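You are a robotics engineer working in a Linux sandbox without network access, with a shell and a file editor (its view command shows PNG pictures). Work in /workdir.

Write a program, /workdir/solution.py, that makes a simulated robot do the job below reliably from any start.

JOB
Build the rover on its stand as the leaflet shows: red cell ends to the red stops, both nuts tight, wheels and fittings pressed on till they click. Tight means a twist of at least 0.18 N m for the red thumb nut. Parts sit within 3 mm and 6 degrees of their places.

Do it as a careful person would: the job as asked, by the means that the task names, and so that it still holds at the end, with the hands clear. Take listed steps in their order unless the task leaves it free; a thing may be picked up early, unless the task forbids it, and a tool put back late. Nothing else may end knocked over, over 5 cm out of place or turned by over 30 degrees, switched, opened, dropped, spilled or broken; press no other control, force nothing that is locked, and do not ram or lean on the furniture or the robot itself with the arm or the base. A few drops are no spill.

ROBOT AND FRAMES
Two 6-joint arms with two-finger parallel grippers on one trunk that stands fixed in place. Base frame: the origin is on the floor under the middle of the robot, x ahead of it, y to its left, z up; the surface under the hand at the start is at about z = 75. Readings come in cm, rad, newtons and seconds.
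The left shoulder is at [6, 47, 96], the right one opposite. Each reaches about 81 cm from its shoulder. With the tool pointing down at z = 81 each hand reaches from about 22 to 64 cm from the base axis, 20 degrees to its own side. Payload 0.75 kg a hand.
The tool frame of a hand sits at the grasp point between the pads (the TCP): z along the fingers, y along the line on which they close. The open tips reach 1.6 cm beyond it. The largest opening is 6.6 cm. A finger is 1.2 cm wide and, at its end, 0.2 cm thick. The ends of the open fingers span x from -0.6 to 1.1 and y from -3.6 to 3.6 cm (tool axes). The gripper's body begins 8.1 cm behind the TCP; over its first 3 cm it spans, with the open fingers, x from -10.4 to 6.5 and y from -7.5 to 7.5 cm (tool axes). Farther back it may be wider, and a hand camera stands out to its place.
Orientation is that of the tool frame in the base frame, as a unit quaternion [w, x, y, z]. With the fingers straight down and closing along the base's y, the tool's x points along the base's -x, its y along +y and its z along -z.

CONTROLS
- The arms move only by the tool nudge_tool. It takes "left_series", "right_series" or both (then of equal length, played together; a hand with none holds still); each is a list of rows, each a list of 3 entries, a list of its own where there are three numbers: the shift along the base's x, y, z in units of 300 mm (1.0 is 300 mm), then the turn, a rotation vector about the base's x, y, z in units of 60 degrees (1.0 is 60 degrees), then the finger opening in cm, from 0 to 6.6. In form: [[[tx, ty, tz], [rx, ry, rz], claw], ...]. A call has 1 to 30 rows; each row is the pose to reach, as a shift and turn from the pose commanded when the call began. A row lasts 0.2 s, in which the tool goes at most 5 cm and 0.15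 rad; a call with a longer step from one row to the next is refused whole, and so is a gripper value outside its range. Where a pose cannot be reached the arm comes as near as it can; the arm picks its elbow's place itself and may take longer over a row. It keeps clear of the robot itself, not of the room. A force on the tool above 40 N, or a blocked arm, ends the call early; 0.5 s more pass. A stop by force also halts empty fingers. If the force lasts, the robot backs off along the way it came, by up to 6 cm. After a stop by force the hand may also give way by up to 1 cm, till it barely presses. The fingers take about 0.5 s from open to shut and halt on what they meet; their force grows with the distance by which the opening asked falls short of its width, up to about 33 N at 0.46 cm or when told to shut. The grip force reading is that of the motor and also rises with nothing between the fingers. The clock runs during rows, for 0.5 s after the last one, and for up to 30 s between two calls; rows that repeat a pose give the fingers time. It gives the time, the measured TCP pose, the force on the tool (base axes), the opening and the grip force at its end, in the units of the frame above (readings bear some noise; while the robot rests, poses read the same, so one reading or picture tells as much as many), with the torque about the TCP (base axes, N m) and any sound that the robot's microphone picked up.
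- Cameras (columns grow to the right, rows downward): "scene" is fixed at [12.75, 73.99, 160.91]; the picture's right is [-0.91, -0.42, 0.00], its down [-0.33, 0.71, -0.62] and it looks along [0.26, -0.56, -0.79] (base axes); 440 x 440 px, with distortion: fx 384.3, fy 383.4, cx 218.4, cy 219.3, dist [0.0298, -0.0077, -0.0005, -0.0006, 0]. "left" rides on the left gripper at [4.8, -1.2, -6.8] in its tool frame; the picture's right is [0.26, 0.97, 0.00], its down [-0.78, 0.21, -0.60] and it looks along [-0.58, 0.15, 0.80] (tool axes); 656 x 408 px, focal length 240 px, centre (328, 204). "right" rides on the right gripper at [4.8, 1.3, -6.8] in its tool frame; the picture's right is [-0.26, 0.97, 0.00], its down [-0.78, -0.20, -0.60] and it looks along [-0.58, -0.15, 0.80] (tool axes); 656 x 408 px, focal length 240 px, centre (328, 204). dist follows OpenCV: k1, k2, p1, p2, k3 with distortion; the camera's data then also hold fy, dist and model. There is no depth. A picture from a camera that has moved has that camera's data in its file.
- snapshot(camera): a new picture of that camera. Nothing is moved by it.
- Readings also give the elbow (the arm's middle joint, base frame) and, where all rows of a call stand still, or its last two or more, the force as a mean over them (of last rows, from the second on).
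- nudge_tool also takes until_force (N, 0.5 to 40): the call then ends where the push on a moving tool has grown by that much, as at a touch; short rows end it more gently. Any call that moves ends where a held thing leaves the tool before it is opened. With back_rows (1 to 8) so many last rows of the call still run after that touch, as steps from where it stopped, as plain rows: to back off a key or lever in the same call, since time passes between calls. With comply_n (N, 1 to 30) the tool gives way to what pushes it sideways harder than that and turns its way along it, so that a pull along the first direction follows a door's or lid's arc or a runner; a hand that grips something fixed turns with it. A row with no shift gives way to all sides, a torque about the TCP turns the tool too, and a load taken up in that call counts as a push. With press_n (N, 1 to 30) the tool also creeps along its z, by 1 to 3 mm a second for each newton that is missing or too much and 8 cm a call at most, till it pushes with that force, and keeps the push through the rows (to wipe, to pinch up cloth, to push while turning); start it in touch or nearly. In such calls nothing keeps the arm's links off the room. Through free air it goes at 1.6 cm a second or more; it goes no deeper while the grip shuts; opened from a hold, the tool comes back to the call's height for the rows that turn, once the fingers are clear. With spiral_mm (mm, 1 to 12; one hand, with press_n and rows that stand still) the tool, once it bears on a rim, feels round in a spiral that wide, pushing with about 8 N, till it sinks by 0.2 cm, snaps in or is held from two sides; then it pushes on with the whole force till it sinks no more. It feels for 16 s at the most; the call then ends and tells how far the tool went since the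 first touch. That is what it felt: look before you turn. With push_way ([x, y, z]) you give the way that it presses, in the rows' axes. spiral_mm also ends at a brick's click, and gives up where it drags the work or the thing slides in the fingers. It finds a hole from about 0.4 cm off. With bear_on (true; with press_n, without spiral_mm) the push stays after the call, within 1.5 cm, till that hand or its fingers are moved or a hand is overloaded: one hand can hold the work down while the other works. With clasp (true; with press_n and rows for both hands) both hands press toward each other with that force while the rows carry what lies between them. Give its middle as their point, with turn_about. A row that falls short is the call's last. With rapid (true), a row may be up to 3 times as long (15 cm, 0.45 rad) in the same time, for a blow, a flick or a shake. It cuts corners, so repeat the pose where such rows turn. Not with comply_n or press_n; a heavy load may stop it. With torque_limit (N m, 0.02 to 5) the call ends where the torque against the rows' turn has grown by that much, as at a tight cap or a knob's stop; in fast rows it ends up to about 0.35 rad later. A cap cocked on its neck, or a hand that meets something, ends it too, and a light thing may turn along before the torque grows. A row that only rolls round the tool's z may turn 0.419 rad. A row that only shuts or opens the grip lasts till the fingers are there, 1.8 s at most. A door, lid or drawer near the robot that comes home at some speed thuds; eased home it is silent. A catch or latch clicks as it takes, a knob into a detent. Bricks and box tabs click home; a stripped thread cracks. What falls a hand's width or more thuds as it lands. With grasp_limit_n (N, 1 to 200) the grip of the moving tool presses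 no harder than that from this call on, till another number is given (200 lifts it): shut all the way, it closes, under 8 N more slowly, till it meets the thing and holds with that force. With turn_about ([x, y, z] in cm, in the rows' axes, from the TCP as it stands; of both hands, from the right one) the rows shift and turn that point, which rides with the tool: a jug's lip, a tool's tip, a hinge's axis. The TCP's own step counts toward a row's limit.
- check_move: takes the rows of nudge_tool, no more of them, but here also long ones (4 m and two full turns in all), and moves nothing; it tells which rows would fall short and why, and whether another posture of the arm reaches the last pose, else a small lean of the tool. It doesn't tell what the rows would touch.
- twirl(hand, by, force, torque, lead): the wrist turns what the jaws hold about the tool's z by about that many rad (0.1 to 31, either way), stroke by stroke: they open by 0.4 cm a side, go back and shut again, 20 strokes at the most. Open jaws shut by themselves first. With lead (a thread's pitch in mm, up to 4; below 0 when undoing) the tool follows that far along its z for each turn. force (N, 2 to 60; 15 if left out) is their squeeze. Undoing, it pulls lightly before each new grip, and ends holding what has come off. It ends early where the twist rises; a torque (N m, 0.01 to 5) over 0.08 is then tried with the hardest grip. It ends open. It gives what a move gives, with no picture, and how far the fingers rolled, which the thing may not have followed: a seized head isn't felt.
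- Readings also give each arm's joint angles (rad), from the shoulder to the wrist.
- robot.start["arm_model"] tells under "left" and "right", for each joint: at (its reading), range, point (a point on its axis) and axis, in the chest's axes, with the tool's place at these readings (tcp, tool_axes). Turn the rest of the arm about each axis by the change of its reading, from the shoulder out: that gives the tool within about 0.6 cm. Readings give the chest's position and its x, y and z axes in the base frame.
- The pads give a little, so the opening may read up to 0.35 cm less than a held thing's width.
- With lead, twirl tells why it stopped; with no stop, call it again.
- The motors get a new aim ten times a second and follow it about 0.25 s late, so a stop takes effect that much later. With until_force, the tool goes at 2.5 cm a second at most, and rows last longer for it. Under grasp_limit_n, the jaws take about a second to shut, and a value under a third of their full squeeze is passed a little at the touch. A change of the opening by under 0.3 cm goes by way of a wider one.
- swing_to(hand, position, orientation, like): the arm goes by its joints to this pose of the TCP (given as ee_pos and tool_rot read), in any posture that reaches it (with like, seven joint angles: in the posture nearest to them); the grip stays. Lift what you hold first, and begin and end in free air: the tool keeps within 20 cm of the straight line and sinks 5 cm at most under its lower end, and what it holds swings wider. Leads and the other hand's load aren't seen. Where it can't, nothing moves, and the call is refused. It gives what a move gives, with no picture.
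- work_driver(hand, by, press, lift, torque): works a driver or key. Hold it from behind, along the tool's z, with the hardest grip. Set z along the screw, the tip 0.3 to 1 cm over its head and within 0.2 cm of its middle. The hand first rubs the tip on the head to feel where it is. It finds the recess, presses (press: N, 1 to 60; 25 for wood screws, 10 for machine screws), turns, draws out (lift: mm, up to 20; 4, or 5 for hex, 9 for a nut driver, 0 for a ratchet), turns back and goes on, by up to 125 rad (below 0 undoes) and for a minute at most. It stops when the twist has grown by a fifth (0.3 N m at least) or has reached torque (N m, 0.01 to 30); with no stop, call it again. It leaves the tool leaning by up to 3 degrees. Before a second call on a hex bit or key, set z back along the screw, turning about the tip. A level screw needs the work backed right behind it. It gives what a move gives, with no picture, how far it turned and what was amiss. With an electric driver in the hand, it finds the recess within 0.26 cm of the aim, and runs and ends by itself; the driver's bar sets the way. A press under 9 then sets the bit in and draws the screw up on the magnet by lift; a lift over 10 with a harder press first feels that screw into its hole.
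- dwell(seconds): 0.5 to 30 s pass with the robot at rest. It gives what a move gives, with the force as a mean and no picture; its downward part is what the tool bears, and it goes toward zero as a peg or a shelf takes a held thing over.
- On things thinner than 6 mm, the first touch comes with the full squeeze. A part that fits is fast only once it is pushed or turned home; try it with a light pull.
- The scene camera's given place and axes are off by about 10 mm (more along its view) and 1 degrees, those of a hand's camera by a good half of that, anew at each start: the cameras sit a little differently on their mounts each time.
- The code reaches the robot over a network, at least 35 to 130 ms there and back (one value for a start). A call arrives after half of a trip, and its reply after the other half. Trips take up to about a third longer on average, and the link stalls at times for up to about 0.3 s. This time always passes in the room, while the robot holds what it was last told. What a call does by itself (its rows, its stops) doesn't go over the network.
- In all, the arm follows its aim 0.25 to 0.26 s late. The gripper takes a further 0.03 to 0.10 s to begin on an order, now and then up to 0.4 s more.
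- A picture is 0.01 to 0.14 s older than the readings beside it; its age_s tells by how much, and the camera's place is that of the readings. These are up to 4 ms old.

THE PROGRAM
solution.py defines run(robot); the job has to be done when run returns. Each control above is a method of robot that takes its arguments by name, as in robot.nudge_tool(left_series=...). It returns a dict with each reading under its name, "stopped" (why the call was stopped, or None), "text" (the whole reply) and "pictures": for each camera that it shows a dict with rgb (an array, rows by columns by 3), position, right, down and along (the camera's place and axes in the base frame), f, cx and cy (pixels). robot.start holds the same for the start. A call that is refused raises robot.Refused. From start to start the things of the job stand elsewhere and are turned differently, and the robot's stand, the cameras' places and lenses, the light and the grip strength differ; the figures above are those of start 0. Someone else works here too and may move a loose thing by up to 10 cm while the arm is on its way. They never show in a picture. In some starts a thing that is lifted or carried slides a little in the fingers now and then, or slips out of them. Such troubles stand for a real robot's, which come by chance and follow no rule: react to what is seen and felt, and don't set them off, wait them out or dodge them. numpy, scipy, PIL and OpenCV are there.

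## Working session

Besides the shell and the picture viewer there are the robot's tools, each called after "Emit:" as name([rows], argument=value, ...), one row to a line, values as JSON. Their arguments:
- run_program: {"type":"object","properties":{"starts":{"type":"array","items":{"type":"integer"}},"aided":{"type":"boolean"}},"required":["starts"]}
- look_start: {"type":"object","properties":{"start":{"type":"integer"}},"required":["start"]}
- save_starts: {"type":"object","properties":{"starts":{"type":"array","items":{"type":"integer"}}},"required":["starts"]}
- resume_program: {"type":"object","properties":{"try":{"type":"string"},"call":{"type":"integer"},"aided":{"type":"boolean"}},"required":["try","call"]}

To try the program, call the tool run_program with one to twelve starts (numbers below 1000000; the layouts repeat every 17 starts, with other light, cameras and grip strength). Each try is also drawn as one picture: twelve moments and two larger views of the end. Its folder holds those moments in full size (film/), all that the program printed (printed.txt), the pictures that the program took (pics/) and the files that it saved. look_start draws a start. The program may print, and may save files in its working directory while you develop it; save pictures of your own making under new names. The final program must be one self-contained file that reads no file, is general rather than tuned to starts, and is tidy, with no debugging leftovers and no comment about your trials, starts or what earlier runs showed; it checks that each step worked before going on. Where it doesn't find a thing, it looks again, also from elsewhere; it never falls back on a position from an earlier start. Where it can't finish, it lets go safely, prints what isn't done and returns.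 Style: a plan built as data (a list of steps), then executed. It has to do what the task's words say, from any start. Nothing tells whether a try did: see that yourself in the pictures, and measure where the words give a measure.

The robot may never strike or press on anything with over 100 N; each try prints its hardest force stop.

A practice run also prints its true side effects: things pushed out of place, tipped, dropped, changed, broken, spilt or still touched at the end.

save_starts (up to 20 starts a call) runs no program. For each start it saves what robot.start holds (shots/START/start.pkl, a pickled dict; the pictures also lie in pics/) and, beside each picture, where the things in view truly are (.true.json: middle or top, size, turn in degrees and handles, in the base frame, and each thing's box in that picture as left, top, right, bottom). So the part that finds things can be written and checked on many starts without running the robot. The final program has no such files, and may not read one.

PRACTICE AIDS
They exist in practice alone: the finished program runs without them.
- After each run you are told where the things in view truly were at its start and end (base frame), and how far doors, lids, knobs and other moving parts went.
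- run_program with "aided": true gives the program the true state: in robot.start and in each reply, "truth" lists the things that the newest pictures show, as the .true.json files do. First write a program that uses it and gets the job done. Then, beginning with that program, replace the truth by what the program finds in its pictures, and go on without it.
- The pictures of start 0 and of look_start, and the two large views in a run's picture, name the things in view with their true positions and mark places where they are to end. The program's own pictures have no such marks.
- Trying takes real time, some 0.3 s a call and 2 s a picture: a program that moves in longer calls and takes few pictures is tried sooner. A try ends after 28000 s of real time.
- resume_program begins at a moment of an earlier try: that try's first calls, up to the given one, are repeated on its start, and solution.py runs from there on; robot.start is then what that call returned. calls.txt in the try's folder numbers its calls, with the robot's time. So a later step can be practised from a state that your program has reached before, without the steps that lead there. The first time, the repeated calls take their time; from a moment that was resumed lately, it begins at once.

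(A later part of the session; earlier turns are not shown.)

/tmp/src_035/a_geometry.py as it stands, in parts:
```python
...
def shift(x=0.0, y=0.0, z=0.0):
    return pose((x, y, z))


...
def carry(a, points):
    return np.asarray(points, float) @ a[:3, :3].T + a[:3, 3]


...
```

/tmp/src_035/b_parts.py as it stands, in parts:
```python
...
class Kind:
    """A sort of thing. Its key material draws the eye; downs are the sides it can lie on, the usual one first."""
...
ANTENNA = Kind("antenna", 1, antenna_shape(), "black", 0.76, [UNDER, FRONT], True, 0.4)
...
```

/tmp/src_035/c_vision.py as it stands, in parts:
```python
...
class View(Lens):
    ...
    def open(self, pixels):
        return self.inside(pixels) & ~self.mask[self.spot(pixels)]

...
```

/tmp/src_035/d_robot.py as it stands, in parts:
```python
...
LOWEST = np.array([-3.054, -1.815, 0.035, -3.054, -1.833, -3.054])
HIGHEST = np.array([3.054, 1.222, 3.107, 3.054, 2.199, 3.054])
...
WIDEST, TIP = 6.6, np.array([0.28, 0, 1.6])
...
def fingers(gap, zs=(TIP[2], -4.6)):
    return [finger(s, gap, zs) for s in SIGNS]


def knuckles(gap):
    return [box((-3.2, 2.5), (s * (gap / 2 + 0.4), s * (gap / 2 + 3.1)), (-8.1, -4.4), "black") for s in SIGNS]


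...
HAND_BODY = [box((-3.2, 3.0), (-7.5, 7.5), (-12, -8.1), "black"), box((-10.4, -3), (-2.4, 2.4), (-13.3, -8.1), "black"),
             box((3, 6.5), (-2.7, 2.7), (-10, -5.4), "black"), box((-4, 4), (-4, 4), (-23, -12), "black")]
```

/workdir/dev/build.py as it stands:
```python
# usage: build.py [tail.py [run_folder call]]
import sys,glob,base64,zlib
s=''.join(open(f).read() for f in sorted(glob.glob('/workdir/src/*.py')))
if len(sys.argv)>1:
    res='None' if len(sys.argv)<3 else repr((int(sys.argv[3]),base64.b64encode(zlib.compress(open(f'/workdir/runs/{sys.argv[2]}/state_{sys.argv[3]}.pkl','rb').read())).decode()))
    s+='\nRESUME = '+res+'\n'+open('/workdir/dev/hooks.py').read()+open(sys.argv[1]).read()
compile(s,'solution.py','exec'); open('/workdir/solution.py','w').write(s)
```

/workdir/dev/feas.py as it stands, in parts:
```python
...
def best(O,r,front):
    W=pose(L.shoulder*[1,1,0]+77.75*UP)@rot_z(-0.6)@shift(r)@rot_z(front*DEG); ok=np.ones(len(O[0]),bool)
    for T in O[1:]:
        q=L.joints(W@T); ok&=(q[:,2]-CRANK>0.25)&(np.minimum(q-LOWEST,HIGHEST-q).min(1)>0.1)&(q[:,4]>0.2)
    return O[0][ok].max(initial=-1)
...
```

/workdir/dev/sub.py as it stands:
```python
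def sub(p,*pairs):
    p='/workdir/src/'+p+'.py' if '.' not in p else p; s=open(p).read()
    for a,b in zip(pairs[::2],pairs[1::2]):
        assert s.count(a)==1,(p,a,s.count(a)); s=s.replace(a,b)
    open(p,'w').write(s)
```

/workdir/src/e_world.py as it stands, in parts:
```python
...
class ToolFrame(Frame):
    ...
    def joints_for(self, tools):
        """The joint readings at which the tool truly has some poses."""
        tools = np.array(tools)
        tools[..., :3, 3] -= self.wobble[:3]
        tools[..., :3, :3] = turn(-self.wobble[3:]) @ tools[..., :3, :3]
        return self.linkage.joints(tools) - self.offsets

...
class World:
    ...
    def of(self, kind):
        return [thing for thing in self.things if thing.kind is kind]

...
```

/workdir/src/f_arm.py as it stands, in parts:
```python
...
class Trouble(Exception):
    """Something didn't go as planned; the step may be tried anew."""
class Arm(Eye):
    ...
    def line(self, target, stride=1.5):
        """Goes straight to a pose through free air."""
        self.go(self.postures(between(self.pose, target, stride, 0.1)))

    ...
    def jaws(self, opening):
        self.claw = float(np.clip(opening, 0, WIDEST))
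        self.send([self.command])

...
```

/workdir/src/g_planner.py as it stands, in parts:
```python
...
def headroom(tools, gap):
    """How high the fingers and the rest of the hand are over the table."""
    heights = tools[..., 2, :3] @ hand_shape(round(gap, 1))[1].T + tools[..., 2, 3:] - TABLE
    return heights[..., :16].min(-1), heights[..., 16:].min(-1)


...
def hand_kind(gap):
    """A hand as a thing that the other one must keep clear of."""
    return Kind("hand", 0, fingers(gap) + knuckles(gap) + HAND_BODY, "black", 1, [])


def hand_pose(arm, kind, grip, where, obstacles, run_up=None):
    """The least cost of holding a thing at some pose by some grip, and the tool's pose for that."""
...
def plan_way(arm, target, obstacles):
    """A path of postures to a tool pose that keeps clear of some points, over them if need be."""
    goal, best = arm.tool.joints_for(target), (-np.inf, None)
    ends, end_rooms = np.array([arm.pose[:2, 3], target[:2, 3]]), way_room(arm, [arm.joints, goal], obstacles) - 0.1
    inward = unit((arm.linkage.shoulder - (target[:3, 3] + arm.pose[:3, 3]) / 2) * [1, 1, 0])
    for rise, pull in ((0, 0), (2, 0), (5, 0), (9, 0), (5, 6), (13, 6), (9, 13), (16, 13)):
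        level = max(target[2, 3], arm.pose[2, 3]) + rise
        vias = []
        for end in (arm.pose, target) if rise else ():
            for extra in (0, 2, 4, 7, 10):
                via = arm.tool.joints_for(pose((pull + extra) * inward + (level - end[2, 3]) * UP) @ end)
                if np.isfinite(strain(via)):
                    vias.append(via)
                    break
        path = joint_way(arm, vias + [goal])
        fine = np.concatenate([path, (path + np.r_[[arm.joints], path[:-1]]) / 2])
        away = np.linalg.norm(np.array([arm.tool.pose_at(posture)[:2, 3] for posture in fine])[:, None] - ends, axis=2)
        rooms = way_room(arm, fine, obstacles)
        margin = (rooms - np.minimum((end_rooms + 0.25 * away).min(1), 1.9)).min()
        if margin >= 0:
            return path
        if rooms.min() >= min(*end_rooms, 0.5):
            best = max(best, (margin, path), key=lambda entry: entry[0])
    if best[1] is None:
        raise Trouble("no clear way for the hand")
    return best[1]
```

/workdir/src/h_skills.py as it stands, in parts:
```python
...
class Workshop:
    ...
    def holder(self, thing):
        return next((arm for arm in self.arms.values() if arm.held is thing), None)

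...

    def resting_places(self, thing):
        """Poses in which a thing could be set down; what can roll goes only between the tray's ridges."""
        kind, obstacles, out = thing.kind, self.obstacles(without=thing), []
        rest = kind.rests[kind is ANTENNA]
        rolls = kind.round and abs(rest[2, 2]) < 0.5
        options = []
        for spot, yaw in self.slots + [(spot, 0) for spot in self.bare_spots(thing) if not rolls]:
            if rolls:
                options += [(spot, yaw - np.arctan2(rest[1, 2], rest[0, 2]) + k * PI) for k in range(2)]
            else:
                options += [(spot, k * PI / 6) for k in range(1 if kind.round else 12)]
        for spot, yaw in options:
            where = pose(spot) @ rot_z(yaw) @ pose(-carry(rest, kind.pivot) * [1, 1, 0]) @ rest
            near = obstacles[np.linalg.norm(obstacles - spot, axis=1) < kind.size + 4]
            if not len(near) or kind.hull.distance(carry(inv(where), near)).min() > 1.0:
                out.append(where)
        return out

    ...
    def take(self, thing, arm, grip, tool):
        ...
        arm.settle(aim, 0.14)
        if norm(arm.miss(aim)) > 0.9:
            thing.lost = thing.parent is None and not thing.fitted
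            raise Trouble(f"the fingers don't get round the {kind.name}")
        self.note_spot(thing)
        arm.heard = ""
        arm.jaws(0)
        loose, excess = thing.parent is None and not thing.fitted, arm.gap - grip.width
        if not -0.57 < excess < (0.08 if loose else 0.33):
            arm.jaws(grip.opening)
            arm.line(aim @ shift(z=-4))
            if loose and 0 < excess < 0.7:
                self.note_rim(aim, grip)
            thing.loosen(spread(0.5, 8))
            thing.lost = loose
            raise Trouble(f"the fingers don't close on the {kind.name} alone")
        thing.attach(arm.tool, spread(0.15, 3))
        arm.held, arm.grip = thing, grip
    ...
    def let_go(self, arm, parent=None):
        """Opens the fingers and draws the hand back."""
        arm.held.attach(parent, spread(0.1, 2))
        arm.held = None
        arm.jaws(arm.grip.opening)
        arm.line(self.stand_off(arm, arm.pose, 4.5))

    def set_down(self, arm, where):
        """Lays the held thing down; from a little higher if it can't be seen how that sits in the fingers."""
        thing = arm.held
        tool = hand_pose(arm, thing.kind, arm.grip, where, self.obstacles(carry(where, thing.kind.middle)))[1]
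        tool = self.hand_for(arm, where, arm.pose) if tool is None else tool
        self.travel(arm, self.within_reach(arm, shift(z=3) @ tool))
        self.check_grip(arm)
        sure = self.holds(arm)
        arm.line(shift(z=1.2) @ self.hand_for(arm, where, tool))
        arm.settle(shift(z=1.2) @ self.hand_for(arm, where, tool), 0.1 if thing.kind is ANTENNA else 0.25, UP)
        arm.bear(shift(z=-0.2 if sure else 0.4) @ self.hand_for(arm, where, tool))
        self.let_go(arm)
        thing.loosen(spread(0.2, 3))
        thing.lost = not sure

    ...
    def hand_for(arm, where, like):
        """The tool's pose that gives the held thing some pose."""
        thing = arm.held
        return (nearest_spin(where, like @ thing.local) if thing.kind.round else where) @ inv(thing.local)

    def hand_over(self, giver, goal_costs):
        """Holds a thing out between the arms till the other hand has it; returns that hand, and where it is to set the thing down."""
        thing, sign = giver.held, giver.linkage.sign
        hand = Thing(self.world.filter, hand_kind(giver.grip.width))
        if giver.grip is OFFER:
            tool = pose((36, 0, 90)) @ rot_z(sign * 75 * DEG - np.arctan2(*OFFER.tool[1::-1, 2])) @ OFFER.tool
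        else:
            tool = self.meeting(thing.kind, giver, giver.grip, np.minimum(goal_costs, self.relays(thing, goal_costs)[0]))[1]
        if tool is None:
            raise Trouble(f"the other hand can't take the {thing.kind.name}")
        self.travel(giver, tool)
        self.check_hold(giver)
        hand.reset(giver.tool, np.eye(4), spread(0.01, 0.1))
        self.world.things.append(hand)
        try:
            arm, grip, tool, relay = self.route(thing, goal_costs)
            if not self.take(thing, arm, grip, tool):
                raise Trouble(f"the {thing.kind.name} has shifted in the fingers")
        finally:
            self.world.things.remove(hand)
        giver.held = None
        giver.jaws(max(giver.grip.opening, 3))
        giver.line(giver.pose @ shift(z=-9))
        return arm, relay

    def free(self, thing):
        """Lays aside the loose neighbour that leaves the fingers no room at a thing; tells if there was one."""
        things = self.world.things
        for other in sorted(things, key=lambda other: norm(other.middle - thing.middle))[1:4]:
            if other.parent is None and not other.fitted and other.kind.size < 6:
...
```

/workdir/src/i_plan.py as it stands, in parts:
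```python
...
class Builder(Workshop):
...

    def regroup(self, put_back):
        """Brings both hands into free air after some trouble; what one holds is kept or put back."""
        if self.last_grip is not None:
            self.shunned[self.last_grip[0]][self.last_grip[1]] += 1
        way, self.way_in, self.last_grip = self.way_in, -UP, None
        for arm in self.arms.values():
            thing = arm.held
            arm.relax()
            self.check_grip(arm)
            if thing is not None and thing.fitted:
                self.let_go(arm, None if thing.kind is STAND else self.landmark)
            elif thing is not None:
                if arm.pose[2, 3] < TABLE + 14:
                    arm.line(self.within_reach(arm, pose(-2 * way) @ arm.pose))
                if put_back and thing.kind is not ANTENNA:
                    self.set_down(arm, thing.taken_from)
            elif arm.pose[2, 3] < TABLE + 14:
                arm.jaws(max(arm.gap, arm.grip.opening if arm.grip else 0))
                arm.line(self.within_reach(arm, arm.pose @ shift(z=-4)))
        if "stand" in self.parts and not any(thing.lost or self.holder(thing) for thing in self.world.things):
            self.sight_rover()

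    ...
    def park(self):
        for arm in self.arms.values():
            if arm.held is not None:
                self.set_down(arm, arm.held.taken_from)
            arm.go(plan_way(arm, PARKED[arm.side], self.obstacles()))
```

```bash
cd /workdir; cat dev/hooks.py dev/t1.py dev/t2.py; ls runs | tail -30
```

```text
# ================= development hooks =================
import pickle, sys, os, time, traceback, base64, zlib
np.set_printoptions(precision=2, suppress=True, linewidth=200)
DEV = dict(calls=0, log=open('log.txt', 'w'), pics=[], t0=time.time(), time=0)
def say(*a):
    print('[%d %.0fs]' % (DEV['calls'], DEV['time']), *a, file=DEV['log'], flush=True)
class Spy:
    def __init__(s, r): s.r = r; s.start = r.start; s.Refused = r.Refused
    def __getattr__(s, k):
        def call(**kw):
            out = getattr(s.r, k)(**kw); DEV['calls'] += 1; DEV['time'] = out.get('time_s', DEV['time']); DEV['reply'] = out
            extra = [l for l in out['text'].splitlines() if not l.startswith(('time_s', 'left_', 'right_', 'chest', 'left joints allow', 'right joints allow', 'Picture', 'picture'))][:4] if k != 'snapshot' or out.get('heard') else []
            if out.get('stopped') or extra: say('   !', k, out.get('stopped'), extra)
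            with open('replies.pkl', 'ab') as f: pickle.dump((DEV['calls'], k, kw, {a: b for a, b in out.items() if a != 'pictures'}), f)
            return out
        return call
def wrap_method(cls, name, after):
    old = getattr(cls, name)
    def new(self, *a, **k):
        out = old(self, *a, **k); after(self, out, *a, **k); return out
    setattr(cls, name, new)
_obs = World.observe
def observe(self, eye, view, thing, *a, **k):
    before = inv(eye.pose) @ thing.pose; self.last = None; out = _obs(self, eye, view, thing, *a, **k)
    if self.last is not None:
        d = step_between(before, inv(eye.pose) @ thing.pose); f, q, share = self.last
        DEV['pics'].append((DEV['calls'], thing.kind.name, out, inv(view.camera) @ f.pose, eye.side))
        if not DEV.get('quiet'): say('  see', thing.kind.name, out, 'q%.2f sh%.2f n%d' % (q, share, f.count), 'd', d[:3], (d[3:] / DEG).round(1))
    return out
World.observe = observe
_track = World.track
def track(self, eye, view, thing, point, mover):
    before = inv(eye.pose) @ thing.pose; p = carry(inv(thing.pose), point); self.last = None; out = _track(self, eye, view, thing, point, mover)
    say('  track', out, *(('s%.2f n%d' % (self.last[1], self.last[0].count), 'raw', thing.pose[:3, :3].T @ (carry(self.last[0].pose, p) - point), 'd', thing.pose[:3, :3].T @ (carry(thing.pose, p) - point)) if out else ()))
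    return out
World.track = track
def _snap(self, view):
    with open('views.pkl', 'ab') as f: pickle.dump((DEV['calls'], self.side, cv2.imencode('.png', view.rgb.clip(0, 255).astype(np.uint8))[1], view.camera, self.pose, self.gap), f)
wrap_method(Arm, 'snapshot', _snap)
wrap_method(Arm, 'jaws', lambda s, o, *a, **k: say('  jaws', s.side, a, 'gap', s.gap))
def _settle(s, o, target, tol, along=None, point=TIP): say('  settled', s.miss(target, point), (step_between(s.pose, target)[3:] / DEG).round(1), 'F', s.force)
wrap_method(Arm, 'settle', _settle)
wrap_method(Workshop, 'route', lambda s, o, t, *g: say('route', t.kind.name, t.middle, o[0].side, 'grip', GRIPS[t.kind].index(o[1]), 'lean %.0f' % np.degrees(np.arccos(-o[2][2, 2])), 'relay', o[3] if o[3] is None or o[3] is MID_AIR else o[3][:3, 3]))
wrap_method(Workshop, 'relocate', lambda s, o, a, v, t, *k: say('relocate', t.kind.name, o, t.middle))
wrap_method(Workshop, 'weigh', lambda s, o, v, t, g: o[0] > 0.45 and say('  weigh', len(v), t.kind.name, '%.2f' % o[0], carry(o[1].found.pose, t.kind.middle), 'x', o[1].found.pose[:3, 0], 'z', o[1].found.pose[:3, 2]))
wrap_method(Workshop, 'recover', lambda s, o, t: say('recovered', t.kind.name, t.middle, 'z', t.pose[:3, 2]))
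class Pickler(pickle.Pickler):
    def persistent_id(s, o):
        if isinstance(o, Kind): return ('kind', o.name)
        if isinstance(o, Grip): return ('grip', [(k.name, G.index(o)) for k, G in GRIPS.items() if o in G][0])
        if isinstance(o, (Spy, View)): return ('robot' if isinstance(o, Spy) else 'none', 0)
        if isinstance(o, type) and globals().get(o.__name__) is o and o.__module__ == Kind.__module__: return ('class', o.__name__)
class Unpickler(pickle.Unpickler):
    def persistent_load(s, p):
        kinds = {k.name: k for k in [*globals().values(), hand_kind(0.7)] if isinstance(k, Kind)}
        return {'kind': lambda: kinds[p[1]], 'grip': lambda: GRIPS[kinds[p[1][0]]][p[1][1]], 'robot': lambda: DEV.get('robot'), 'none': lambda: None, 'class': lambda: globals()[p[1]]}[p[0]]()
def save_state(b, tag=''):
    b.world.last = None
    with open('state_%d.pkl' % DEV['calls'], 'wb') as f: Pickler(f).dump(b)
    say('STATE', tag, 'rss %d MB' % (__import__('resource').getrusage(0).ru_maxrss / 1024))
def begin(robot):
    DEV['robot'] = Spy(robot)
    if RESUME is None: return Builder(DEV['robot'])
    import io
    DEV['calls'] = RESUME[0]
    b = Unpickler(io.BytesIO(zlib.decompress(base64.b64decode(RESUME[1])))).load()
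    for a in b.arms.values(): a.adrift = getattr(a, 'adrift', True)
    for t in b.world.things: t.sought = getattr(t, 'sought', False)
    b.shunned = {k: v if len(v) == 2 * len(GRIPS[k]) else np.zeros(2 * len(GRIPS[k])) for k, v in b.shunned.items()}
    return b
def finish():
    pickle.dump(DEV['pics'], open('fits.pkl', 'wb')); say('END real %.0fs' % (time.time() - DEV['t0']))
def things(b):
    say('things', '; '.join('%s %.1f %s' % (t.kind.name, t.credit, t.middle.round(1)) for t in b.world.things))
def rel(b, seat, thing):
    where, way = b.goal(seat); now = nearest_spin(thing.pose, where) if thing.kind.round else thing.pose
    base = b.parts[seat.base].pose; d = step_between(inv(base) @ where, inv(base) @ now)
    return 'off seat %s %s' % (base[:3, :3].T @ (thing.middle - carry(where, thing.kind.middle)), (d[3:] / DEG).round(1))
def _bear(s, o, target, *a, **k): say('  bore' if not a else '  rubbed %.2f' % (norm((target - a[5])[:3, 3]) / 2), s.miss(target), (step_between(s.pose, target)[3:] / DEG).round(1), 'F', s.force, 'gap', s.gap)
wrap_method(Arm, 'bear', _bear)
wrap_method(Builder, 'misfit', lambda s, o, seat, thing: say('  misfit %.2f %.2f %.1f' % (o[0], norm(o[1]), o[2] / DEG), rel(s, seat, thing)))
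wrap_method(Builder, 'enter', lambda s, o, arm, seat: say('enter', o))
wrap_method(Builder, 'roll', lambda s, o, arm, axis, hold, a, b, push=None: say('  roll %.0f twist %.2f' % ((b - a) / DEG, arm.torque[2]), (inv(axis) @ arm.pose @ inv(hold))[:3, 3]))
wrap_method(Builder, 'press_home', lambda s, o, *a: say('press_home', o))
wrap_method(Builder, 'burden', lambda s, o, st: say('burden %.1f' % o, st[:2, 3], '%.0f' % (heading(st) / DEG)))
wrap_method(Builder, 'rehearse', lambda s, o, st: say('  rehearse', '; '.join('%s g%.1f h%.1f' % (t.kind.name, c.min(), h) for t, (c, h) in o.items() if c.min() > 3 or h > 1)))
wrap_method(Builder, 'draw', lambda s, o, st, step: say('drawn', step_between(st.pose, step), step_between(s.stand_was, nearest_spin(st.pose, s.stand_was))[:3], '%.0f' % (wrap(2 * (heading(st.pose) - heading(s.stand_was))) / 2 / DEG)))
wrap_method(Builder, 'seated', lambda s, o, arm, seat, t: say('SEATED', seat.name, o, rel(s, seat, t)))
def attempt(builder, name, action, arguments):
    try:
        action(builder, *arguments); return True
    except (Trouble, builder.robot.Refused) as trouble:
        say('TROUBLE', name, trouble, ' < '.join(f.name for f in traceback.extract_tb(trouble.__traceback__)[:0:-1] if f.name != 'new')); print('[%d] %s: %s' % (DEV['calls'], name, str(trouble)[:70]))
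        DEV['troubles'] = DEV.get('troubles', 0) + 1
        if DEV['troubles'] > 14: raise RuntimeError('too many troubles')
        return False
def run(robot):
    b = begin(robot)
    try:
        for b.step in range(getattr(b, 'step', 0), len(PLAN)):
            step = PLAN[b.step]; save_state(b, step[0]); DEV['quiet'] = b.step == 0
            if not carry_out(b, step): print('FAILED', step[0]); break
            if b.step == 0: things(b)
        else: print('BUILT')
        carry_out(b, ("park", Builder.park, []))
    except Exception:
        say(traceback.format_exc()[-1500:]); print('CRASH', traceback.format_exc()[-200:])
    finish()
def attempt(builder, name, action, arguments):
    try:
        action(builder, *arguments); return True
    except (Trouble, builder.robot.Refused) as trouble:
        say('TROUBLE', name, trouble, ' < '.join(f.name for f in traceback.extract_tb(trouble.__traceback__)[:0:-1] if f.name != 'new')); print('[%d] %s: %s' % (DEV['calls'], name, str(trouble)[:70]))
        DEV['troubles'] = DEV.get('troubles', 0) + 1
        if DEV['troubles'] > 5: raise RuntimeError('too many troubles')
        return False
def lay(b, kind, r):
    t = b.world.of(kind)[0]; rest = kind.rests[r]
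    if t.lost: b.recover(t)
    spots = b.bare_spots(t) + [np.array([x, y, TABLE + .2]) for x in (30, 36) for y in (-4, 2, 8) if b.world.chart.room()[b.world.chart.cell(np.array([x, y, 0]))] > 4]
    places = [pose(s) @ rot_z(k * PI / 3) @ pose(-carry(rest, kind.pivot) * [1, 1, 0]) @ rest for s in spots for k in range(1 if kind.round else 6)]
    table = np.array([b.costs(kind, w, t)[0] for w in places])
    arm = b.holder(t) or b.fetch(t, table.min(0))
    k = list(b.arms.values()).index(arm) * len(GRIPS[kind]) + GRIPS[kind].index(arm.grip)
    b.set_down(arm, places[table[:, k].argmin()]); say('LAID', t.middle, t.pose[:3, 2]); print('laid', kind.name, r, DEV['calls'], t.middle)
    t.local = pose((2, 2, 0)) @ t.local; t.lost = True
def run(robot):
    b = begin(robot); x = robot.start['left_ee_pos'][0]
    kind, r = min(TESTS.items(), key=lambda e: abs(e[0] - x))[1]
    try:
        for step in [PLAN[0], ('over', lay, [kind, r]), ('back', lay, [kind, 2 if kind is SENSOR and 0 else 0])]:
            save_state(b, step[0]); DEV['quiet'] = step is PLAN[0]
            if step[0] == 'back' and kind is SENSOR: step = ('back', lambda b: say('holding', b.fetch(b.world.of(SENSOR)[0], b.costs(SENSOR, pose((36, 25, 90)), None)[0]).side), [])
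            if not carry_out(b, step): print('FAILED', step[0]); break
            if step is PLAN[0]: things(b)
        else: print('DONE')
    except Exception:
        say(traceback.format_exc()[-1500:]); print('CRASH', traceback.format_exc()[-200:])
    finish()
TESTS = {32.83: (BOARD, 1), 32.18: (LIDAR, 2), 34.79: (SENSOR, 1), 37.25: (NUT, 1)}
032_start57
032_start64
033_start36
033_start41
033_start42
033_start44
033_start45
033_start56
033_start60
033_start63
034_start36
034_start41
034_start45
034_start48
034_start49
034_start50
034_start60
034_start63
035_start53
035_start58
035_start65
035_start66
035_start69
035_start71
035_start74
035_start77
036_start20
036_start22
036_start23
036_start24
```

```bash
cd /workdir; cat dev/sub.py; cat > /tmp/e1.py <<'EOF'
exec(open('dev/sub.py').read())
sub('g_planner', '''    """A hand as a thing that the other one must keep clear of."""
    return Kind("hand", 0, fingers(gap) + knuckles(gap) + HAND_BODY, "black", 1, [])
''', '''    """A hand as a thing that the other one must keep clear of, with room for its fingertips to open."""
    tips = [tip for wider in (0.8, 1.6) for tip in fingers(gap + wider, (TIP[2], -0.4))]
    return Kind("hand", 0, fingers(gap) + tips + knuckles(gap) + HAND_BODY, "black", 1, [])
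''',
'''    goal, best = arm.tool.joints_for(target), (-np.inf, None)
''', '''    goal, best = arm.tool.joints_for(target), (-np.inf, None)
    if np.maximum(LOWEST - goal, goal - HIGHEST).max() > 0.2 or headroom(target, WIDEST)[1] < 0:
        raise Trouble("a pose is out of reach")
''')
sub('h_skills', '''        if not -0.57 < excess < (0.08 if loose else 0.33):
''', '''        if not -0.57 < excess < (0.08 if loose or self.holder(thing) and kind is not ANTENNA else 0.33):
''',
'''    def resting_places(self, thing):
        """Poses in which a thing could be set down; what can roll goes only between the tray's ridges."""
        kind, obstacles, out = thing.kind, self.obstacles(without=thing), []
        rest = kind.rests[kind is ANTENNA]
''', '''    def resting_places(self, thing, rest=None):
        """Poses in which a thing could be set down, as a rule upright; what can roll goes only between the tray's ridges."""
        kind, obstacles, out = thing.kind, self.obstacles(without=thing), []
        rest = kind.rests[kind is ANTENNA] if rest is None else rest
''',
'''        tool = hand_pose(arm, thing.kind, arm.grip, where, self.obstacles(carry(where, thing.kind.middle)))[1]
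        tool = self.hand_for(arm, where, arm.pose) if tool is None else tool
''', '''        tool = self.laying(arm, where)[1]
        if tool is None:
            raise Trouble(f"there is no room to set the {thing.kind.name} down")
''',
'''    def set_down(self, arm, where):
''', '''    def laying(self, arm, where):
        """The cost of giving the held thing some pose, and the tool's pose for that."""
        kind = arm.held.kind
        return hand_pose(arm, kind, arm.grip, where, self.obstacles(carry(where, kind.middle)))

    def put_back(self, arm):
        """Lays the held thing where it was taken from, or else in the free place that suits the grip best."""
        thing, places = arm.held, [arm.held.taken_from]
        for rest in (None, *thing.kind.rests):
            if np.isinf([self.laying(arm, where)[0] for where in places]).all():
                places += self.resting_places(thing, rest)
        self.set_down(arm, min(places, key=lambda where: self.laying(arm, where)[0]))

    def set_down(self, arm, where):
''',
'''        giver.held = None
        giver.jaws(max(giver.grip.opening, 3))
        giver.line(giver.pose @ shift(z=-9))
''', '''        giver.jaws(max(giver.grip.opening, 3))
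        if giver.gap < giver.claw - 0.3:
            giver.jaws(0)
            self.let_go(arm, giver.tool)
            raise Trouble("the fingers of the two hands have caught each other")
        giver.held = None
        giver.line(giver.pose @ shift(z=-9))
''')
sub('i_plan', '''                    self.set_down(arm, thing.taken_from)
''', '''                    self.put_back(arm)
''', '''                self.set_down(arm, arm.held.taken_from)
''', '''                self.put_back(arm)
''', '''    def regroup(self, put_back):''', '''    def regroup(self, thorough):''',
'''                if put_back and thing.kind is not ANTENNA:''', '''                if thorough and thing.kind is not ANTENNA:''')
EOF
python /tmp/e1.py; python dev/build.py dev/t1.py; (timeout 400 python dev/stub.py 38 2>&1 | tail -5) & (sleep 1; cd /workdir; timeout 400 python dev/stub.py 40 2>&1 | tail -5); wait
```

```text
def sub(p,*pairs):
    p='/workdir/src/'+p+'.py' if '.' not in p else p; s=open(p).read()
    for a,b in zip(pairs[::2],pairs[1::2]):
        assert s.count(a)==1,(p,a,s.count(a)); s=s.replace(a,b)
    open(p,'w').write(s)
BUILT
38 sim 1091s pics 211 cpu 93s
BUILT
40 sim 1268s pics 234 cpu 143s
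```

Emit:
run_program(starts=[85,89,90,93,95,96,97,98])

```text
start 85: the program ran to its end; ended at 1648 s after 1088 calls; force stops 0; side effects: none; picture: runs/037_start85/film.png
truly, at the start (base frame, cm): build stand middle [53.2, 13.3, 76.8], turned -72.0 degrees; orange chassis middle [47.2, 56.1, 77.4], turned -87.0 degrees; blue deck middle [49.5, 39.5, 77.7], turned 96.0 degrees; gear motor middle [48.1, -0.7, 76.6], turned -173.0 degrees; gear motor middle [48.1, -9.9, 76.6], turned -173.0 degrees; gear motor middle [42.7, -0.7, 76.6], turned -173.0 degrees; gear motor middle [42.7, -9.9, 76.6], turned -173.0 degrees; teal cell middle [48.1, -18.9, 76.3], turned -161.0 degrees; teal cell middle [42.7, -18.9, 76.3], turned -161.0 degrees; rover wheel middle [55.1, 0.8, 78.4], turned -104.0 degrees; rover wheel middle [55.1, -5.9, 78.4], turned -104.0 degrees; rover wheel middle [55.1, -12.6, 78.4], turned -104.0 degrees; rover wheel middle [55.1, -19.3, 78.4], turned -104.0 degrees; red thumb nut middle [28.7, 31.0, 75.8], turned 156.0 degrees; red thumb nut middle [30.5, 19.4, 75.8], turned 34.0 degrees; white bumper middle [32.8, 55.4, 76.7], turned -87.0 degrees
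truly, at the end (base frame, cm): orange chassis middle [50.4, 14.0, 79.8], turned 93.0 degrees; blue deck middle [49.5, 13.9, 82.2], turned 93.0 degrees; rover wheel middle [55.3, 21.8, 79.4], turned 3.0 degrees; rover wheel middle [55.9, 6.6, 79.4], turned 2.0 degrees; rover wheel middle [43.0, 21.3, 79.4], turned -177.0 degrees; rover wheel middle [43.7, 6.1, 79.4], turned 3.0 degrees; red thumb nut middle [49.2, 18.7, 81.9], turned -78.0 degrees; red thumb nut middle [49.7, 9.3, 81.9], turned 141.0 degrees; white bumper middle [60.3, 14.5, 79.6], turned 93.0 degrees; green rover board middle [44.1, 13.6, 82.5], turned 93.0 degrees; round laser scanner middle [51.9, 14.0, 84.7], turned 50.0 degrees; blue sonar sensor middle [57.8, 14.3, 83.0], turned 92.0 degrees; black aerial middle [41.1, 18.0, 85.8], turned 18.0 degrees; yellow lead middle [32.6, -44.8, 75.7]; white lead middle [40.8, -44.9, 75.7]; yellow plug middle [30.4, -34.7, 76.0], turned 180.0 degrees
[148] fit the front right motor: the left arm stopped: stopped in row 8 (left hand): the held thing lef
[149] regroup: the motor slipped out
[741] fit the sensor: the right arm stopped: stopped in row 14 (right hand): the held thing 
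[743] regroup: the sensor slipped out
BUILT

start 89: the program ran to its end; ended at 1536 s after 1014 calls; force stops 0; side effects: none; picture: runs/037_start89/film.png
truly, at the start (base frame, cm): build stand middle [45.3, 25.3, 76.8], turned -138.0 degrees; orange chassis middle [52.3, 56.3, 77.4], turned -90.0 degrees; blue deck middle [53.3, 42.5, 77.7], turned -90.0 degrees; gear motor middle [53.1, -0.7, 76.6], turned -174.0 degrees; gear motor middle [53.1, -9.9, 76.6], turned -174.0 degrees; gear motor middle [47.7, -0.7, 76.6], turned -174.0 degrees; gear motor middle [47.7, -9.9, 76.6], turned -174.0 degrees; teal cell middle [53.1, -18.9, 76.3], turned -162.0 degrees; teal cell middle [47.7, -18.9, 76.3], turned -162.0 degrees; rover wheel middle [60.1, 0.8, 78.4], turned -104.0 degrees; rover wheel middle [60.1, -5.9, 78.4], turned -104.0 degrees; rover wheel middle [60.1, -12.6, 78.4], turned -104.0 degrees; rover wheel middle [60.1, -19.3, 78.4], turned -104.0 degrees; red thumb nut middle [30.9, 54.1, 75.8], turned -34.0 degrees; red thumb nut middle [61.2, 30.1, 75.8], turned -60.0 degrees; white bumper middle [36.8, 57.1, 76.7], turned -90.0 degrees
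truly, at the end (base frame, cm): orange chassis middle [44.7, 26.1, 79.8], turned -136.0 degrees; blue deck middle [45.3, 25.4, 82.2], turned -136.0 degrees; rover wheel middle [35.6, 24.6, 79.4], turned -46.0 degrees; rover wheel middle [46.5, 35.2, 79.4], turned -45.0 degrees; rover wheel middle [44.1, 15.7, 79.4], turned 133.0 degrees; rover wheel middle [55.1, 26.2, 79.4], turned -45.0 degrees; red thumb nut middle [41.9, 22.1, 81.9], turned 75.0 degrees; red thumb nut middle [48.7, 28.6, 81.9], turned -78.0 degrees; white bumper middle [37.9, 33.2, 79.6], turned -136.0 degrees; green rover board middle [49.0, 21.5, 82.5], turned -136.0 degrees; round laser scanner middle [43.7, 27.1, 84.7], turned -4.0 degrees; blue sonar sensor middle [39.6, 31.4, 83.0], turned -136.0 degrees; black aerial middle [47.7, 16.3, 85.8], turned 32.0 degrees; yellow lead middle [37.6, -44.8, 75.7]; yellow plug middle [35.4, -34.6, 76.0], turned 180.0 degrees; yellow plug middle [39.8, -34.6, 76.0], turned -180.0 degrees
[755] fit the scanner: the fingers don't close on the lidar alone
[944] fit the rear right wheel: the right arm stopped: stopped in row 3 (right hand): the held thing l
[946] regroup: the wheel slipped out
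BUILT

start 90: the program ran to its end; ended at 1637 s after 1066 calls; force stops 0; side effects: none; picture: runs/037_start90/film.png
truly, at the start (base frame, cm): build stand middle [51.6, 14.9, 76.8], turned -77.0 degrees; orange chassis middle [52.3, 56.3, 77.4], turned -90.0 degrees; blue deck middle [50.6, 37.4, 77.7], turned 9.0 degrees; gear motor middle [54.5, 0.1, 76.6], turned -174.0 degrees; gear motor middle [54.4, -9.1, 76.6], turned -174.0 degrees; gear motor middle [49.1, 0.2, 76.6], turned -174.0 degrees; gear motor middle [49.0, -9.0, 76.6], turned -174.0 degrees; teal cell middle [54.2, -18.1, 76.3], turned -161.0 degrees; teal cell middle [48.8, -18.0, 76.3], turned -161.0 degrees; rover wheel middle [61.5, 1.5, 78.4], turned -104.0 degrees; rover wheel middle [61.4, -5.2, 78.4], turned -104.0 degrees; rover wheel middle [61.3, -11.9, 78.4], turned -104.0 degrees; rover wheel middle [61.2, -18.6, 78.4], turned -104.0 degrees; red thumb nut middle [38.6, 23.3, 75.8], turned -90.0 degrees; red thumb nut middle [39.4, 9.2, 75.8], turned -174.0 degrees; white bumper middle [31.7, 58.7, 76.4], turned 98.0 degrees
truly, at the end (base frame, cm): build stand middle [54.6, 20.3, 76.8], turned -54.0 degrees; orange chassis middle [53.9, 19.8, 79.8], turned -53.0 degrees; blue deck middle [54.6, 20.4, 82.2], turned -52.0 degrees; gear motor middle [47.5, 19.5, 79.4], turned 37.0 degrees; gear motor middle [57.3, 27.0, 79.5], turned 37.0 degrees; rover wheel middle [54.2, 10.5, 79.4], turned -143.0 degrees; rover wheel middle [45.1, 22.7, 79.4], turned 37.0 degrees; rover wheel middle [61.7, -12.4, 78.4], turned -3.0 degrees; rover wheel middle [61.5, -19.1, 78.4], turned 178.0 degrees; red thumb nut middle [57.4, 16.6, 81.9], turned -77.0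 degrees; red thumb nut middle [51.8, 24.1, 81.9], turned -90.0 degrees; white bumper middle [46.0, 13.8, 79.6], turned -53.0 degrees; green rover board middle [58.9, 23.7, 82.5], turned -53.0 degrees; round laser scanner middle [52.7, 18.9, 84.7], turned -104.0 degrees; blue sonar sensor middle [48.0, 15.3, 83.0], turned -52.0 degrees; black aerial middle [63.8, 21.8, 85.8], turned -111.0 degrees
[27] make room round the stand: the stand has moved
[186] fit the rear left motor: a pose is out of reach
[1030] fit the rear left wheel: no grip takes the wheel to its place
[1038] fit the rear left wheel: no grip takes the wheel to its place
[1044] fit the rear left wheel: no grip takes the wheel to its place
[1050] fit the rear left wheel: no grip takes the wheel to its place
[1056] fit the rear left wheel: no grip takes the wheel to its place
[1062] fit the rear left wheel: no grip takes the wheel to its place
FAILED fit the rear left wheel

start 93: the program ran to its end; ended at 1531 s after 1023 calls; force stops 0; side effects: none; picture: runs/037_start93/film.png
truly, at the start (base frame, cm): build stand middle [34.0, 31.2, 76.8], turned 9.0 degrees; orange chassis middle [45.8, 66.7, 77.4], turned -78.0 degrees; blue deck middle [53.5, 43.3, 77.4], turned 2.0 degrees; gear motor middle [48.1, 9.3, 76.6], turned -173.0 degrees; gear motor middle [48.1, 0.1, 76.6], turned -173.0 degrees; gear motor middle [42.7, 9.3, 76.6], turned -173.0 degrees; gear motor middle [42.7, 0.1, 76.6], turned -173.0 degrees; teal cell middle [48.1, -8.9, 76.3], turned -159.0 degrees; teal cell middle [42.7, -8.9, 76.3], turned -159.0 degrees; rover wheel middle [55.1, 10.8, 78.4], turned -102.0 degrees; rover wheel middle [55.1, 4.1, 78.4], turned -102.0 degrees; rover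 wheel middle [55.1, -2.6, 78.4], turned -102.0 degrees; rover wheel middle [55.1, -9.3, 78.4], turned -102.0 degrees; red thumb nut middle [30.2, 74.4, 75.8], turned -87.0 degrees; red thumb nut middle [28.1, 50.0, 75.8], turned 39.0 degrees; white bumper middle [31.8, 63.7, 76.7], turned -78.0 degrees
truly, at the end (base frame, cm): orange chassis middle [33.1, 29.6, 79.8], turned 0.0 degrees; blue deck middle [33.1, 30.6, 82.2], turned -1.0 degrees; gear motor middle [29.5, 24.3, 79.4], turned 90.0 degrees; gear motor middle [29.6, 36.7, 79.4], turned 91.0 degrees; rover wheel middle [40.7, 24.3, 79.5], turned -90.0 degrees; rover wheel middle [25.5, 24.3, 79.4], turned 90.0 degrees; rover wheel middle [40.8, 36.7, 79.5], turned 90.0 degrees; rover wheel middle [25.6, 36.7, 79.4], turned 91.0 degrees; red thumb nut middle [28.4, 30.6, 81.9], turned 20.0 degrees; red thumb nut middle [37.8, 30.5, 81.9], turned 142.0 degrees; white bumper middle [33.0, 19.7, 79.6], turned 0.0 degrees; green rover board middle [33.2, 36.0, 82.5], turned 0.0 degrees; round laser scanner middle [33.1, 28.2, 84.7], turned 13.0 degrees; blue sonar sensor middle [33.0, 22.3, 83.0], turned 0.0 degrees; black aerial middle [37.7, 38.7, 85.8], turned -149.0 degrees; yellow lead middle [32.6, -34.8, 75.7]
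[163] fit the rear right motor: the left arm stopped: stopped in row 11 (left hand): the held thing le
[164] regroup: the motor slipped out
[473] tighten the left nut: the left arm stopped: stopped in row 2 (left hand): the held thing lef
[912] fit the rear left wheel: a pose is out of reach
BUILT

start 95: the program ran to its end; ended at 1290 s after 883 calls; force stops 0; side effects: none; picture: runs/037_start95/film.png
truly, at the start (base frame, cm): build stand middle [40.2, 33.0, 76.8], turned 121.0 degrees; orange chassis middle [47.4, 66.6, 77.4], turned -90.0 degrees; blue deck middle [47.3, 52.4, 77.7], turned 85.0 degrees; gear motor middle [49.9, 10.1, 76.6], turned -178.0 degrees; gear motor middle [49.2, 1.0, 76.6], turned -178.0 degrees; gear motor middle [44.6, 10.6, 76.6], turned -178.0 degrees; gear motor middle [43.8, 1.4, 76.6], turned -178.0 degrees; teal cell middle [48.4, -8.0, 76.3], turned -166.0 degrees; teal cell middle [43.1, -7.5, 76.3], turned -166.0 degrees; rover wheel middle [57.0, 11.0, 78.4], turned -108.0 degrees; rover wheel middle [56.5, 4.4, 78.4], turned -108.0 degrees; rover wheel middle [55.9, -2.3, 78.4], turned -108.0 degrees; rover wheel middle [55.4, -9.0, 78.4], turned -108.0 degrees; red thumb nut middle [28.0, 36.6, 75.8], turned -160.0 degrees; red thumb nut middle [60.5, 37.9, 75.8], turned -76.0 degrees; white bumper middle [26.2, 63.4, 76.4], turned 96.0 degrees
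truly, at the end (base frame, cm): orange chassis middle [41.1, 33.5, 79.8], turned 121.0 degrees; blue deck middle [40.3, 33.0, 82.2], turned 121.0 degrees; gear motor middle [33.1, 33.0, 79.5], turned 31.0 degrees; rover wheel middle [41.8, 42.7, 79.4], turned 31.0 degrees; rover wheel middle [49.4, 29.6, 79.4], turned -150.0 degrees; rover wheel middle [31.1, 36.4, 79.5], turned 31.0 degrees; rover wheel middle [38.8, 23.4, 79.4], turned -149.0 degrees; red thumb nut middle [37.9, 37.1, 81.9], turned -133.0 degrees; red thumb nut middle [42.7, 29.0, 81.9], turned 171.0 degrees; white bumper middle [49.6, 38.5, 79.6], turned 121.0 degrees; green rover board middle [35.6, 30.3, 82.5], turned 121.0 degrees; round laser scanner middle [42.3, 34.2, 84.7], turned 39.0 degrees; blue sonar sensor middle [47.4, 37.3, 83.0], turned 121.0 degrees; black aerial middle [30.9, 32.7, 85.8], turned 161.0 degrees; yellow lead middle [32.6, -34.8, 75.7]; white lead middle [40.8, -34.9, 75.7]
[348] tighten the left nut: a pose is out of reach
BUILT

start 96: the program ran to its end; ended at 1224 s after 791 calls; force stops 0; side effects: none; picture: runs/037_start96/film.png
truly, at the start (base frame, cm): build stand middle [46.5, 39.4, 76.8], turned -177.0 degrees; orange chassis middle [47.4, 71.3, 77.4], turned -90.0 degrees; blue deck middle [47.6, 55.4, 77.7], turned -87.0 degrees; gear motor middle [48.1, 14.3, 76.6], turned -174.0 degrees; gear motor middle [48.1, 5.1, 76.6], turned -174.0 degrees; gear motor middle [42.7, 14.3, 76.6], turned -174.0 degrees; gear motor middle [42.7, 5.1, 76.6], turned -174.0 degrees; teal cell middle [48.1, -3.9, 76.3], turned -160.0 degrees; teal cell middle [42.7, -3.9, 76.3], turned -160.0 degrees; rover wheel middle [55.1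, 15.8, 78.4], turned -102.0 degrees; rover wheel middle [55.1, 9.1, 78.4], turned -102.0 degrees; rover wheel middle [55.1, 2.4, 78.4], turned -102.0 degrees; rover wheel middle [55.1, -4.3, 78.4], turned -102.0 degrees; red thumb nut middle [37.5, 42.3, 75.8], turned -81.0 degrees; red thumb nut middle [31.8, 34.7, 75.8], turned 170.0 degrees; white bumper middle [26.3, 63.2, 76.4], turned 92.0 degrees
truly, at the end (base frame, cm): orange chassis middle [46.6, 38.5, 79.8], turned 3.0 degrees; blue deck middle [46.5, 39.4, 82.2], turned 3.0 degrees; gear motor middle [43.3, 33.0, 79.4], turned 93.0 degrees; gear motor middle [42.6, 45.4, 79.4], turned 94.0 degrees; rover wheel middle [54.5, 33.7, 79.5], turned -96.0 degrees; rover wheel middle [39.3, 32.7, 79.4], turned 93.0 degrees; rover wheel middle [53.8, 46.1, 79.4], turned -86.0 degrees; rover wheel middle [38.6, 45.1, 79.4], turned -86.0 degrees; red thumb nut middle [41.8, 39.1, 81.9], turned 49.0 degrees; red thumb nut middle [51.2, 39.7, 81.9], turned -59.0 degrees; white bumper middle [47.2, 28.6, 79.6], turned 3.0 degrees; green rover board middle [46.3, 44.8, 82.5], turned 3.0 degrees; round laser scanner middle [46.7, 37.0, 84.7], turned -75.0 degrees; blue sonar sensor middle [47.0, 31.1, 83.0], turned 3.0 degrees; black aerial middle [50.6, 47.8, 85.8], turned 47.0 degrees; yellow lead middle [32.6, -29.8, 75.7]
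BUILT

start 97: the program ran to its end; ended at 1861 s after 1247 calls; force stops 0; side effects: none; picture: runs/037_start97/film.png
truly, at the start (base frame, cm): build stand middle [53.7, 17.8, 76.8], turned 70.0 degrees; orange chassis middle [47.6, 52.1, 77.4], turned -89.0 degrees; blue deck middle [50.0, 36.1, 77.7], turned -110.0 degrees; gear motor middle [48.1, -5.7, 76.6], turned -173.0 degrees; gear motor middle [48.1, -14.9, 76.6], turned -173.0 degrees; gear motor middle [42.7, -5.7, 76.6], turned -173.0 degrees; gear motor middle [42.7, -14.9, 76.6], turned -173.0 degrees; teal cell middle [48.1, -23.9, 76.3], turned -161.0 degrees; teal cell middle [42.7, -23.9, 76.3], turned -161.0 degrees; rover wheel middle [55.1, -4.2, 78.4], turned -104.0 degrees; rover wheel middle [55.1, -10.9, 78.4], turned -104.0 degrees; rover wheel middle [55.1, -17.6, 78.4], turned -104.0 degrees; rover wheel middle [55.1, -24.3, 78.4], turned -104.0 degrees; red thumb nut middle [27.4, 25.4, 75.8], turned -89.0 degrees; red thumb nut middle [37.1, 24.2, 75.8], turned 52.0 degrees; white bumper middle [33.3, 51.7, 76.7], turned -89.0 degrees
truly, at the end (base frame, cm): orange chassis middle [54.4, 17.8, 79.8], turned 67.0 degrees; blue deck middle [53.6, 18.2, 82.2], turned 67.0 degrees; rover wheel middle [62.2, 22.7, 79.4], turned -23.0 degrees; rover wheel middle [56.2, 8.8, 79.4], turned -23.0 degrees; rover wheel middle [50.8, 27.6, 79.4], turned 157.0 degrees; rover wheel middle [44.9, 13.6, 79.4], turned -22.0 degrees; red thumb nut middle [55.4, 22.5, 81.9], turned 25.0 degrees; red thumb nut middle [51.7, 13.8, 81.9], turned 149.0 degrees; white bumper middle [63.5, 13.9, 79.6], turned 67.0 degrees; green rover board middle [48.6, 20.4, 82.5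], turned 67.0 degrees; round laser scanner middle [55.8, 17.3, 84.7], turned -101.0 degrees; blue sonar sensor middle [61.2, 14.9, 83.0], turned 66.0 degrees; black aerial middle [47.8, 25.6, 85.8], turned 54.0 degrees; yellow lead middle [32.6, -49.8, 75.7]; yellow plug middle [30.4, -39.7, 76.0], turned 180.0 degrees; yellow plug middle [34.8, -39.7, 76.0], turned -180.0 degrees
[471] fit the bumper: the bumper doesn't go in
[501] fit the bumper: a pose is out of reach
BUILT

start 98: the program ran to its end; ended at 1461 s after 970 calls; force stops 0; side effects: none; picture: runs/037_start98/film.png
truly, at the start (base frame, cm): build stand middle [47.5, 30.0, 76.8], turned -90.0 degrees; orange chassis middle [45.4, 67.6, 77.4], turned -80.0 degrees; blue deck middle [48.7, 54.1, 77.7], turned -80.0 degrees; gear motor middle [48.9, 9.1, 76.6], turned -145.0 degrees; gear motor middle [48.9, -0.1, 76.6], turned -145.0 degrees; gear motor middle [43.5, 9.1, 76.6], turned -145.0 degrees; gear motor middle [43.5, -0.1, 76.6], turned -145.0 degrees; teal cell middle [49.0, -9.1, 76.3], turned -133.0 degrees; teal cell middle [43.6, -9.1, 76.3], turned -133.0 degrees; rover wheel middle [55.9, 10.7, 78.4], turned -97.0 degrees; rover wheel middle [55.9, 4.0, 78.4], turned -97.0 degrees; rover wheel middle [55.9, -2.7, 78.4], turned -97.0 degrees; rover wheel middle [56.0, -9.4, 78.4], turned -97.0 degrees; red thumb nut middle [58.5, 40.6, 75.8], turned 77.0 degrees; red thumb nut middle [33.5, 37.3, 75.8], turned -75.0 degrees; white bumper middle [31.2, 65.0, 76.7], turned -80.0 degrees
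truly, at the end (base frame, cm): build stand middle [47.6, 30.0, 76.8], turned -90.0 degrees; orange chassis middle [48.5, 30.0, 79.8], turned 89.0 degrees; blue deck middle [47.6, 30.1, 82.2], turned 89.0 degrees; gear motor middle [53.7, 26.3, 79.4], turned 87.0 degrees; gear motor middle [41.3, 26.5, 79.4], turned 179.0 degrees; rover wheel middle [53.8, 37.5, 79.4], turned -1.0 degrees; rover wheel middle [53.6, 22.4, 79.4], turned 178.0 degrees; rover wheel middle [41.5, 37.7, 79.5], turned 179.0 degrees; rover wheel middle [41.3, 22.5, 79.4], turned 179.0 degrees; red thumb nut middle [47.5, 25.3, 81.9], turned -42.0 degrees; red thumb nut middle [47.6, 34.7, 81.9], turned 89.0 degrees; white bumper middle [58.4, 29.9, 79.6], turned 89.0 degrees; green rover board middle [42.2, 30.2, 82.5], turned 89.0 degrees; round laser scanner middle [50.0, 30.0, 84.7], turned -133.0 degrees; blue sonar sensor middle [55.9, 29.9, 83.0], turned 88.0 degrees; black aerial middle [39.5, 34.7, 85.8], turned -113.0 degrees
[36] fit the chassis: the left arm stopped: stopped in row 5 (left hand): the held thing lef
[37] regroup: the chassis slipped out
the antenna may not sit right
BUILT
```

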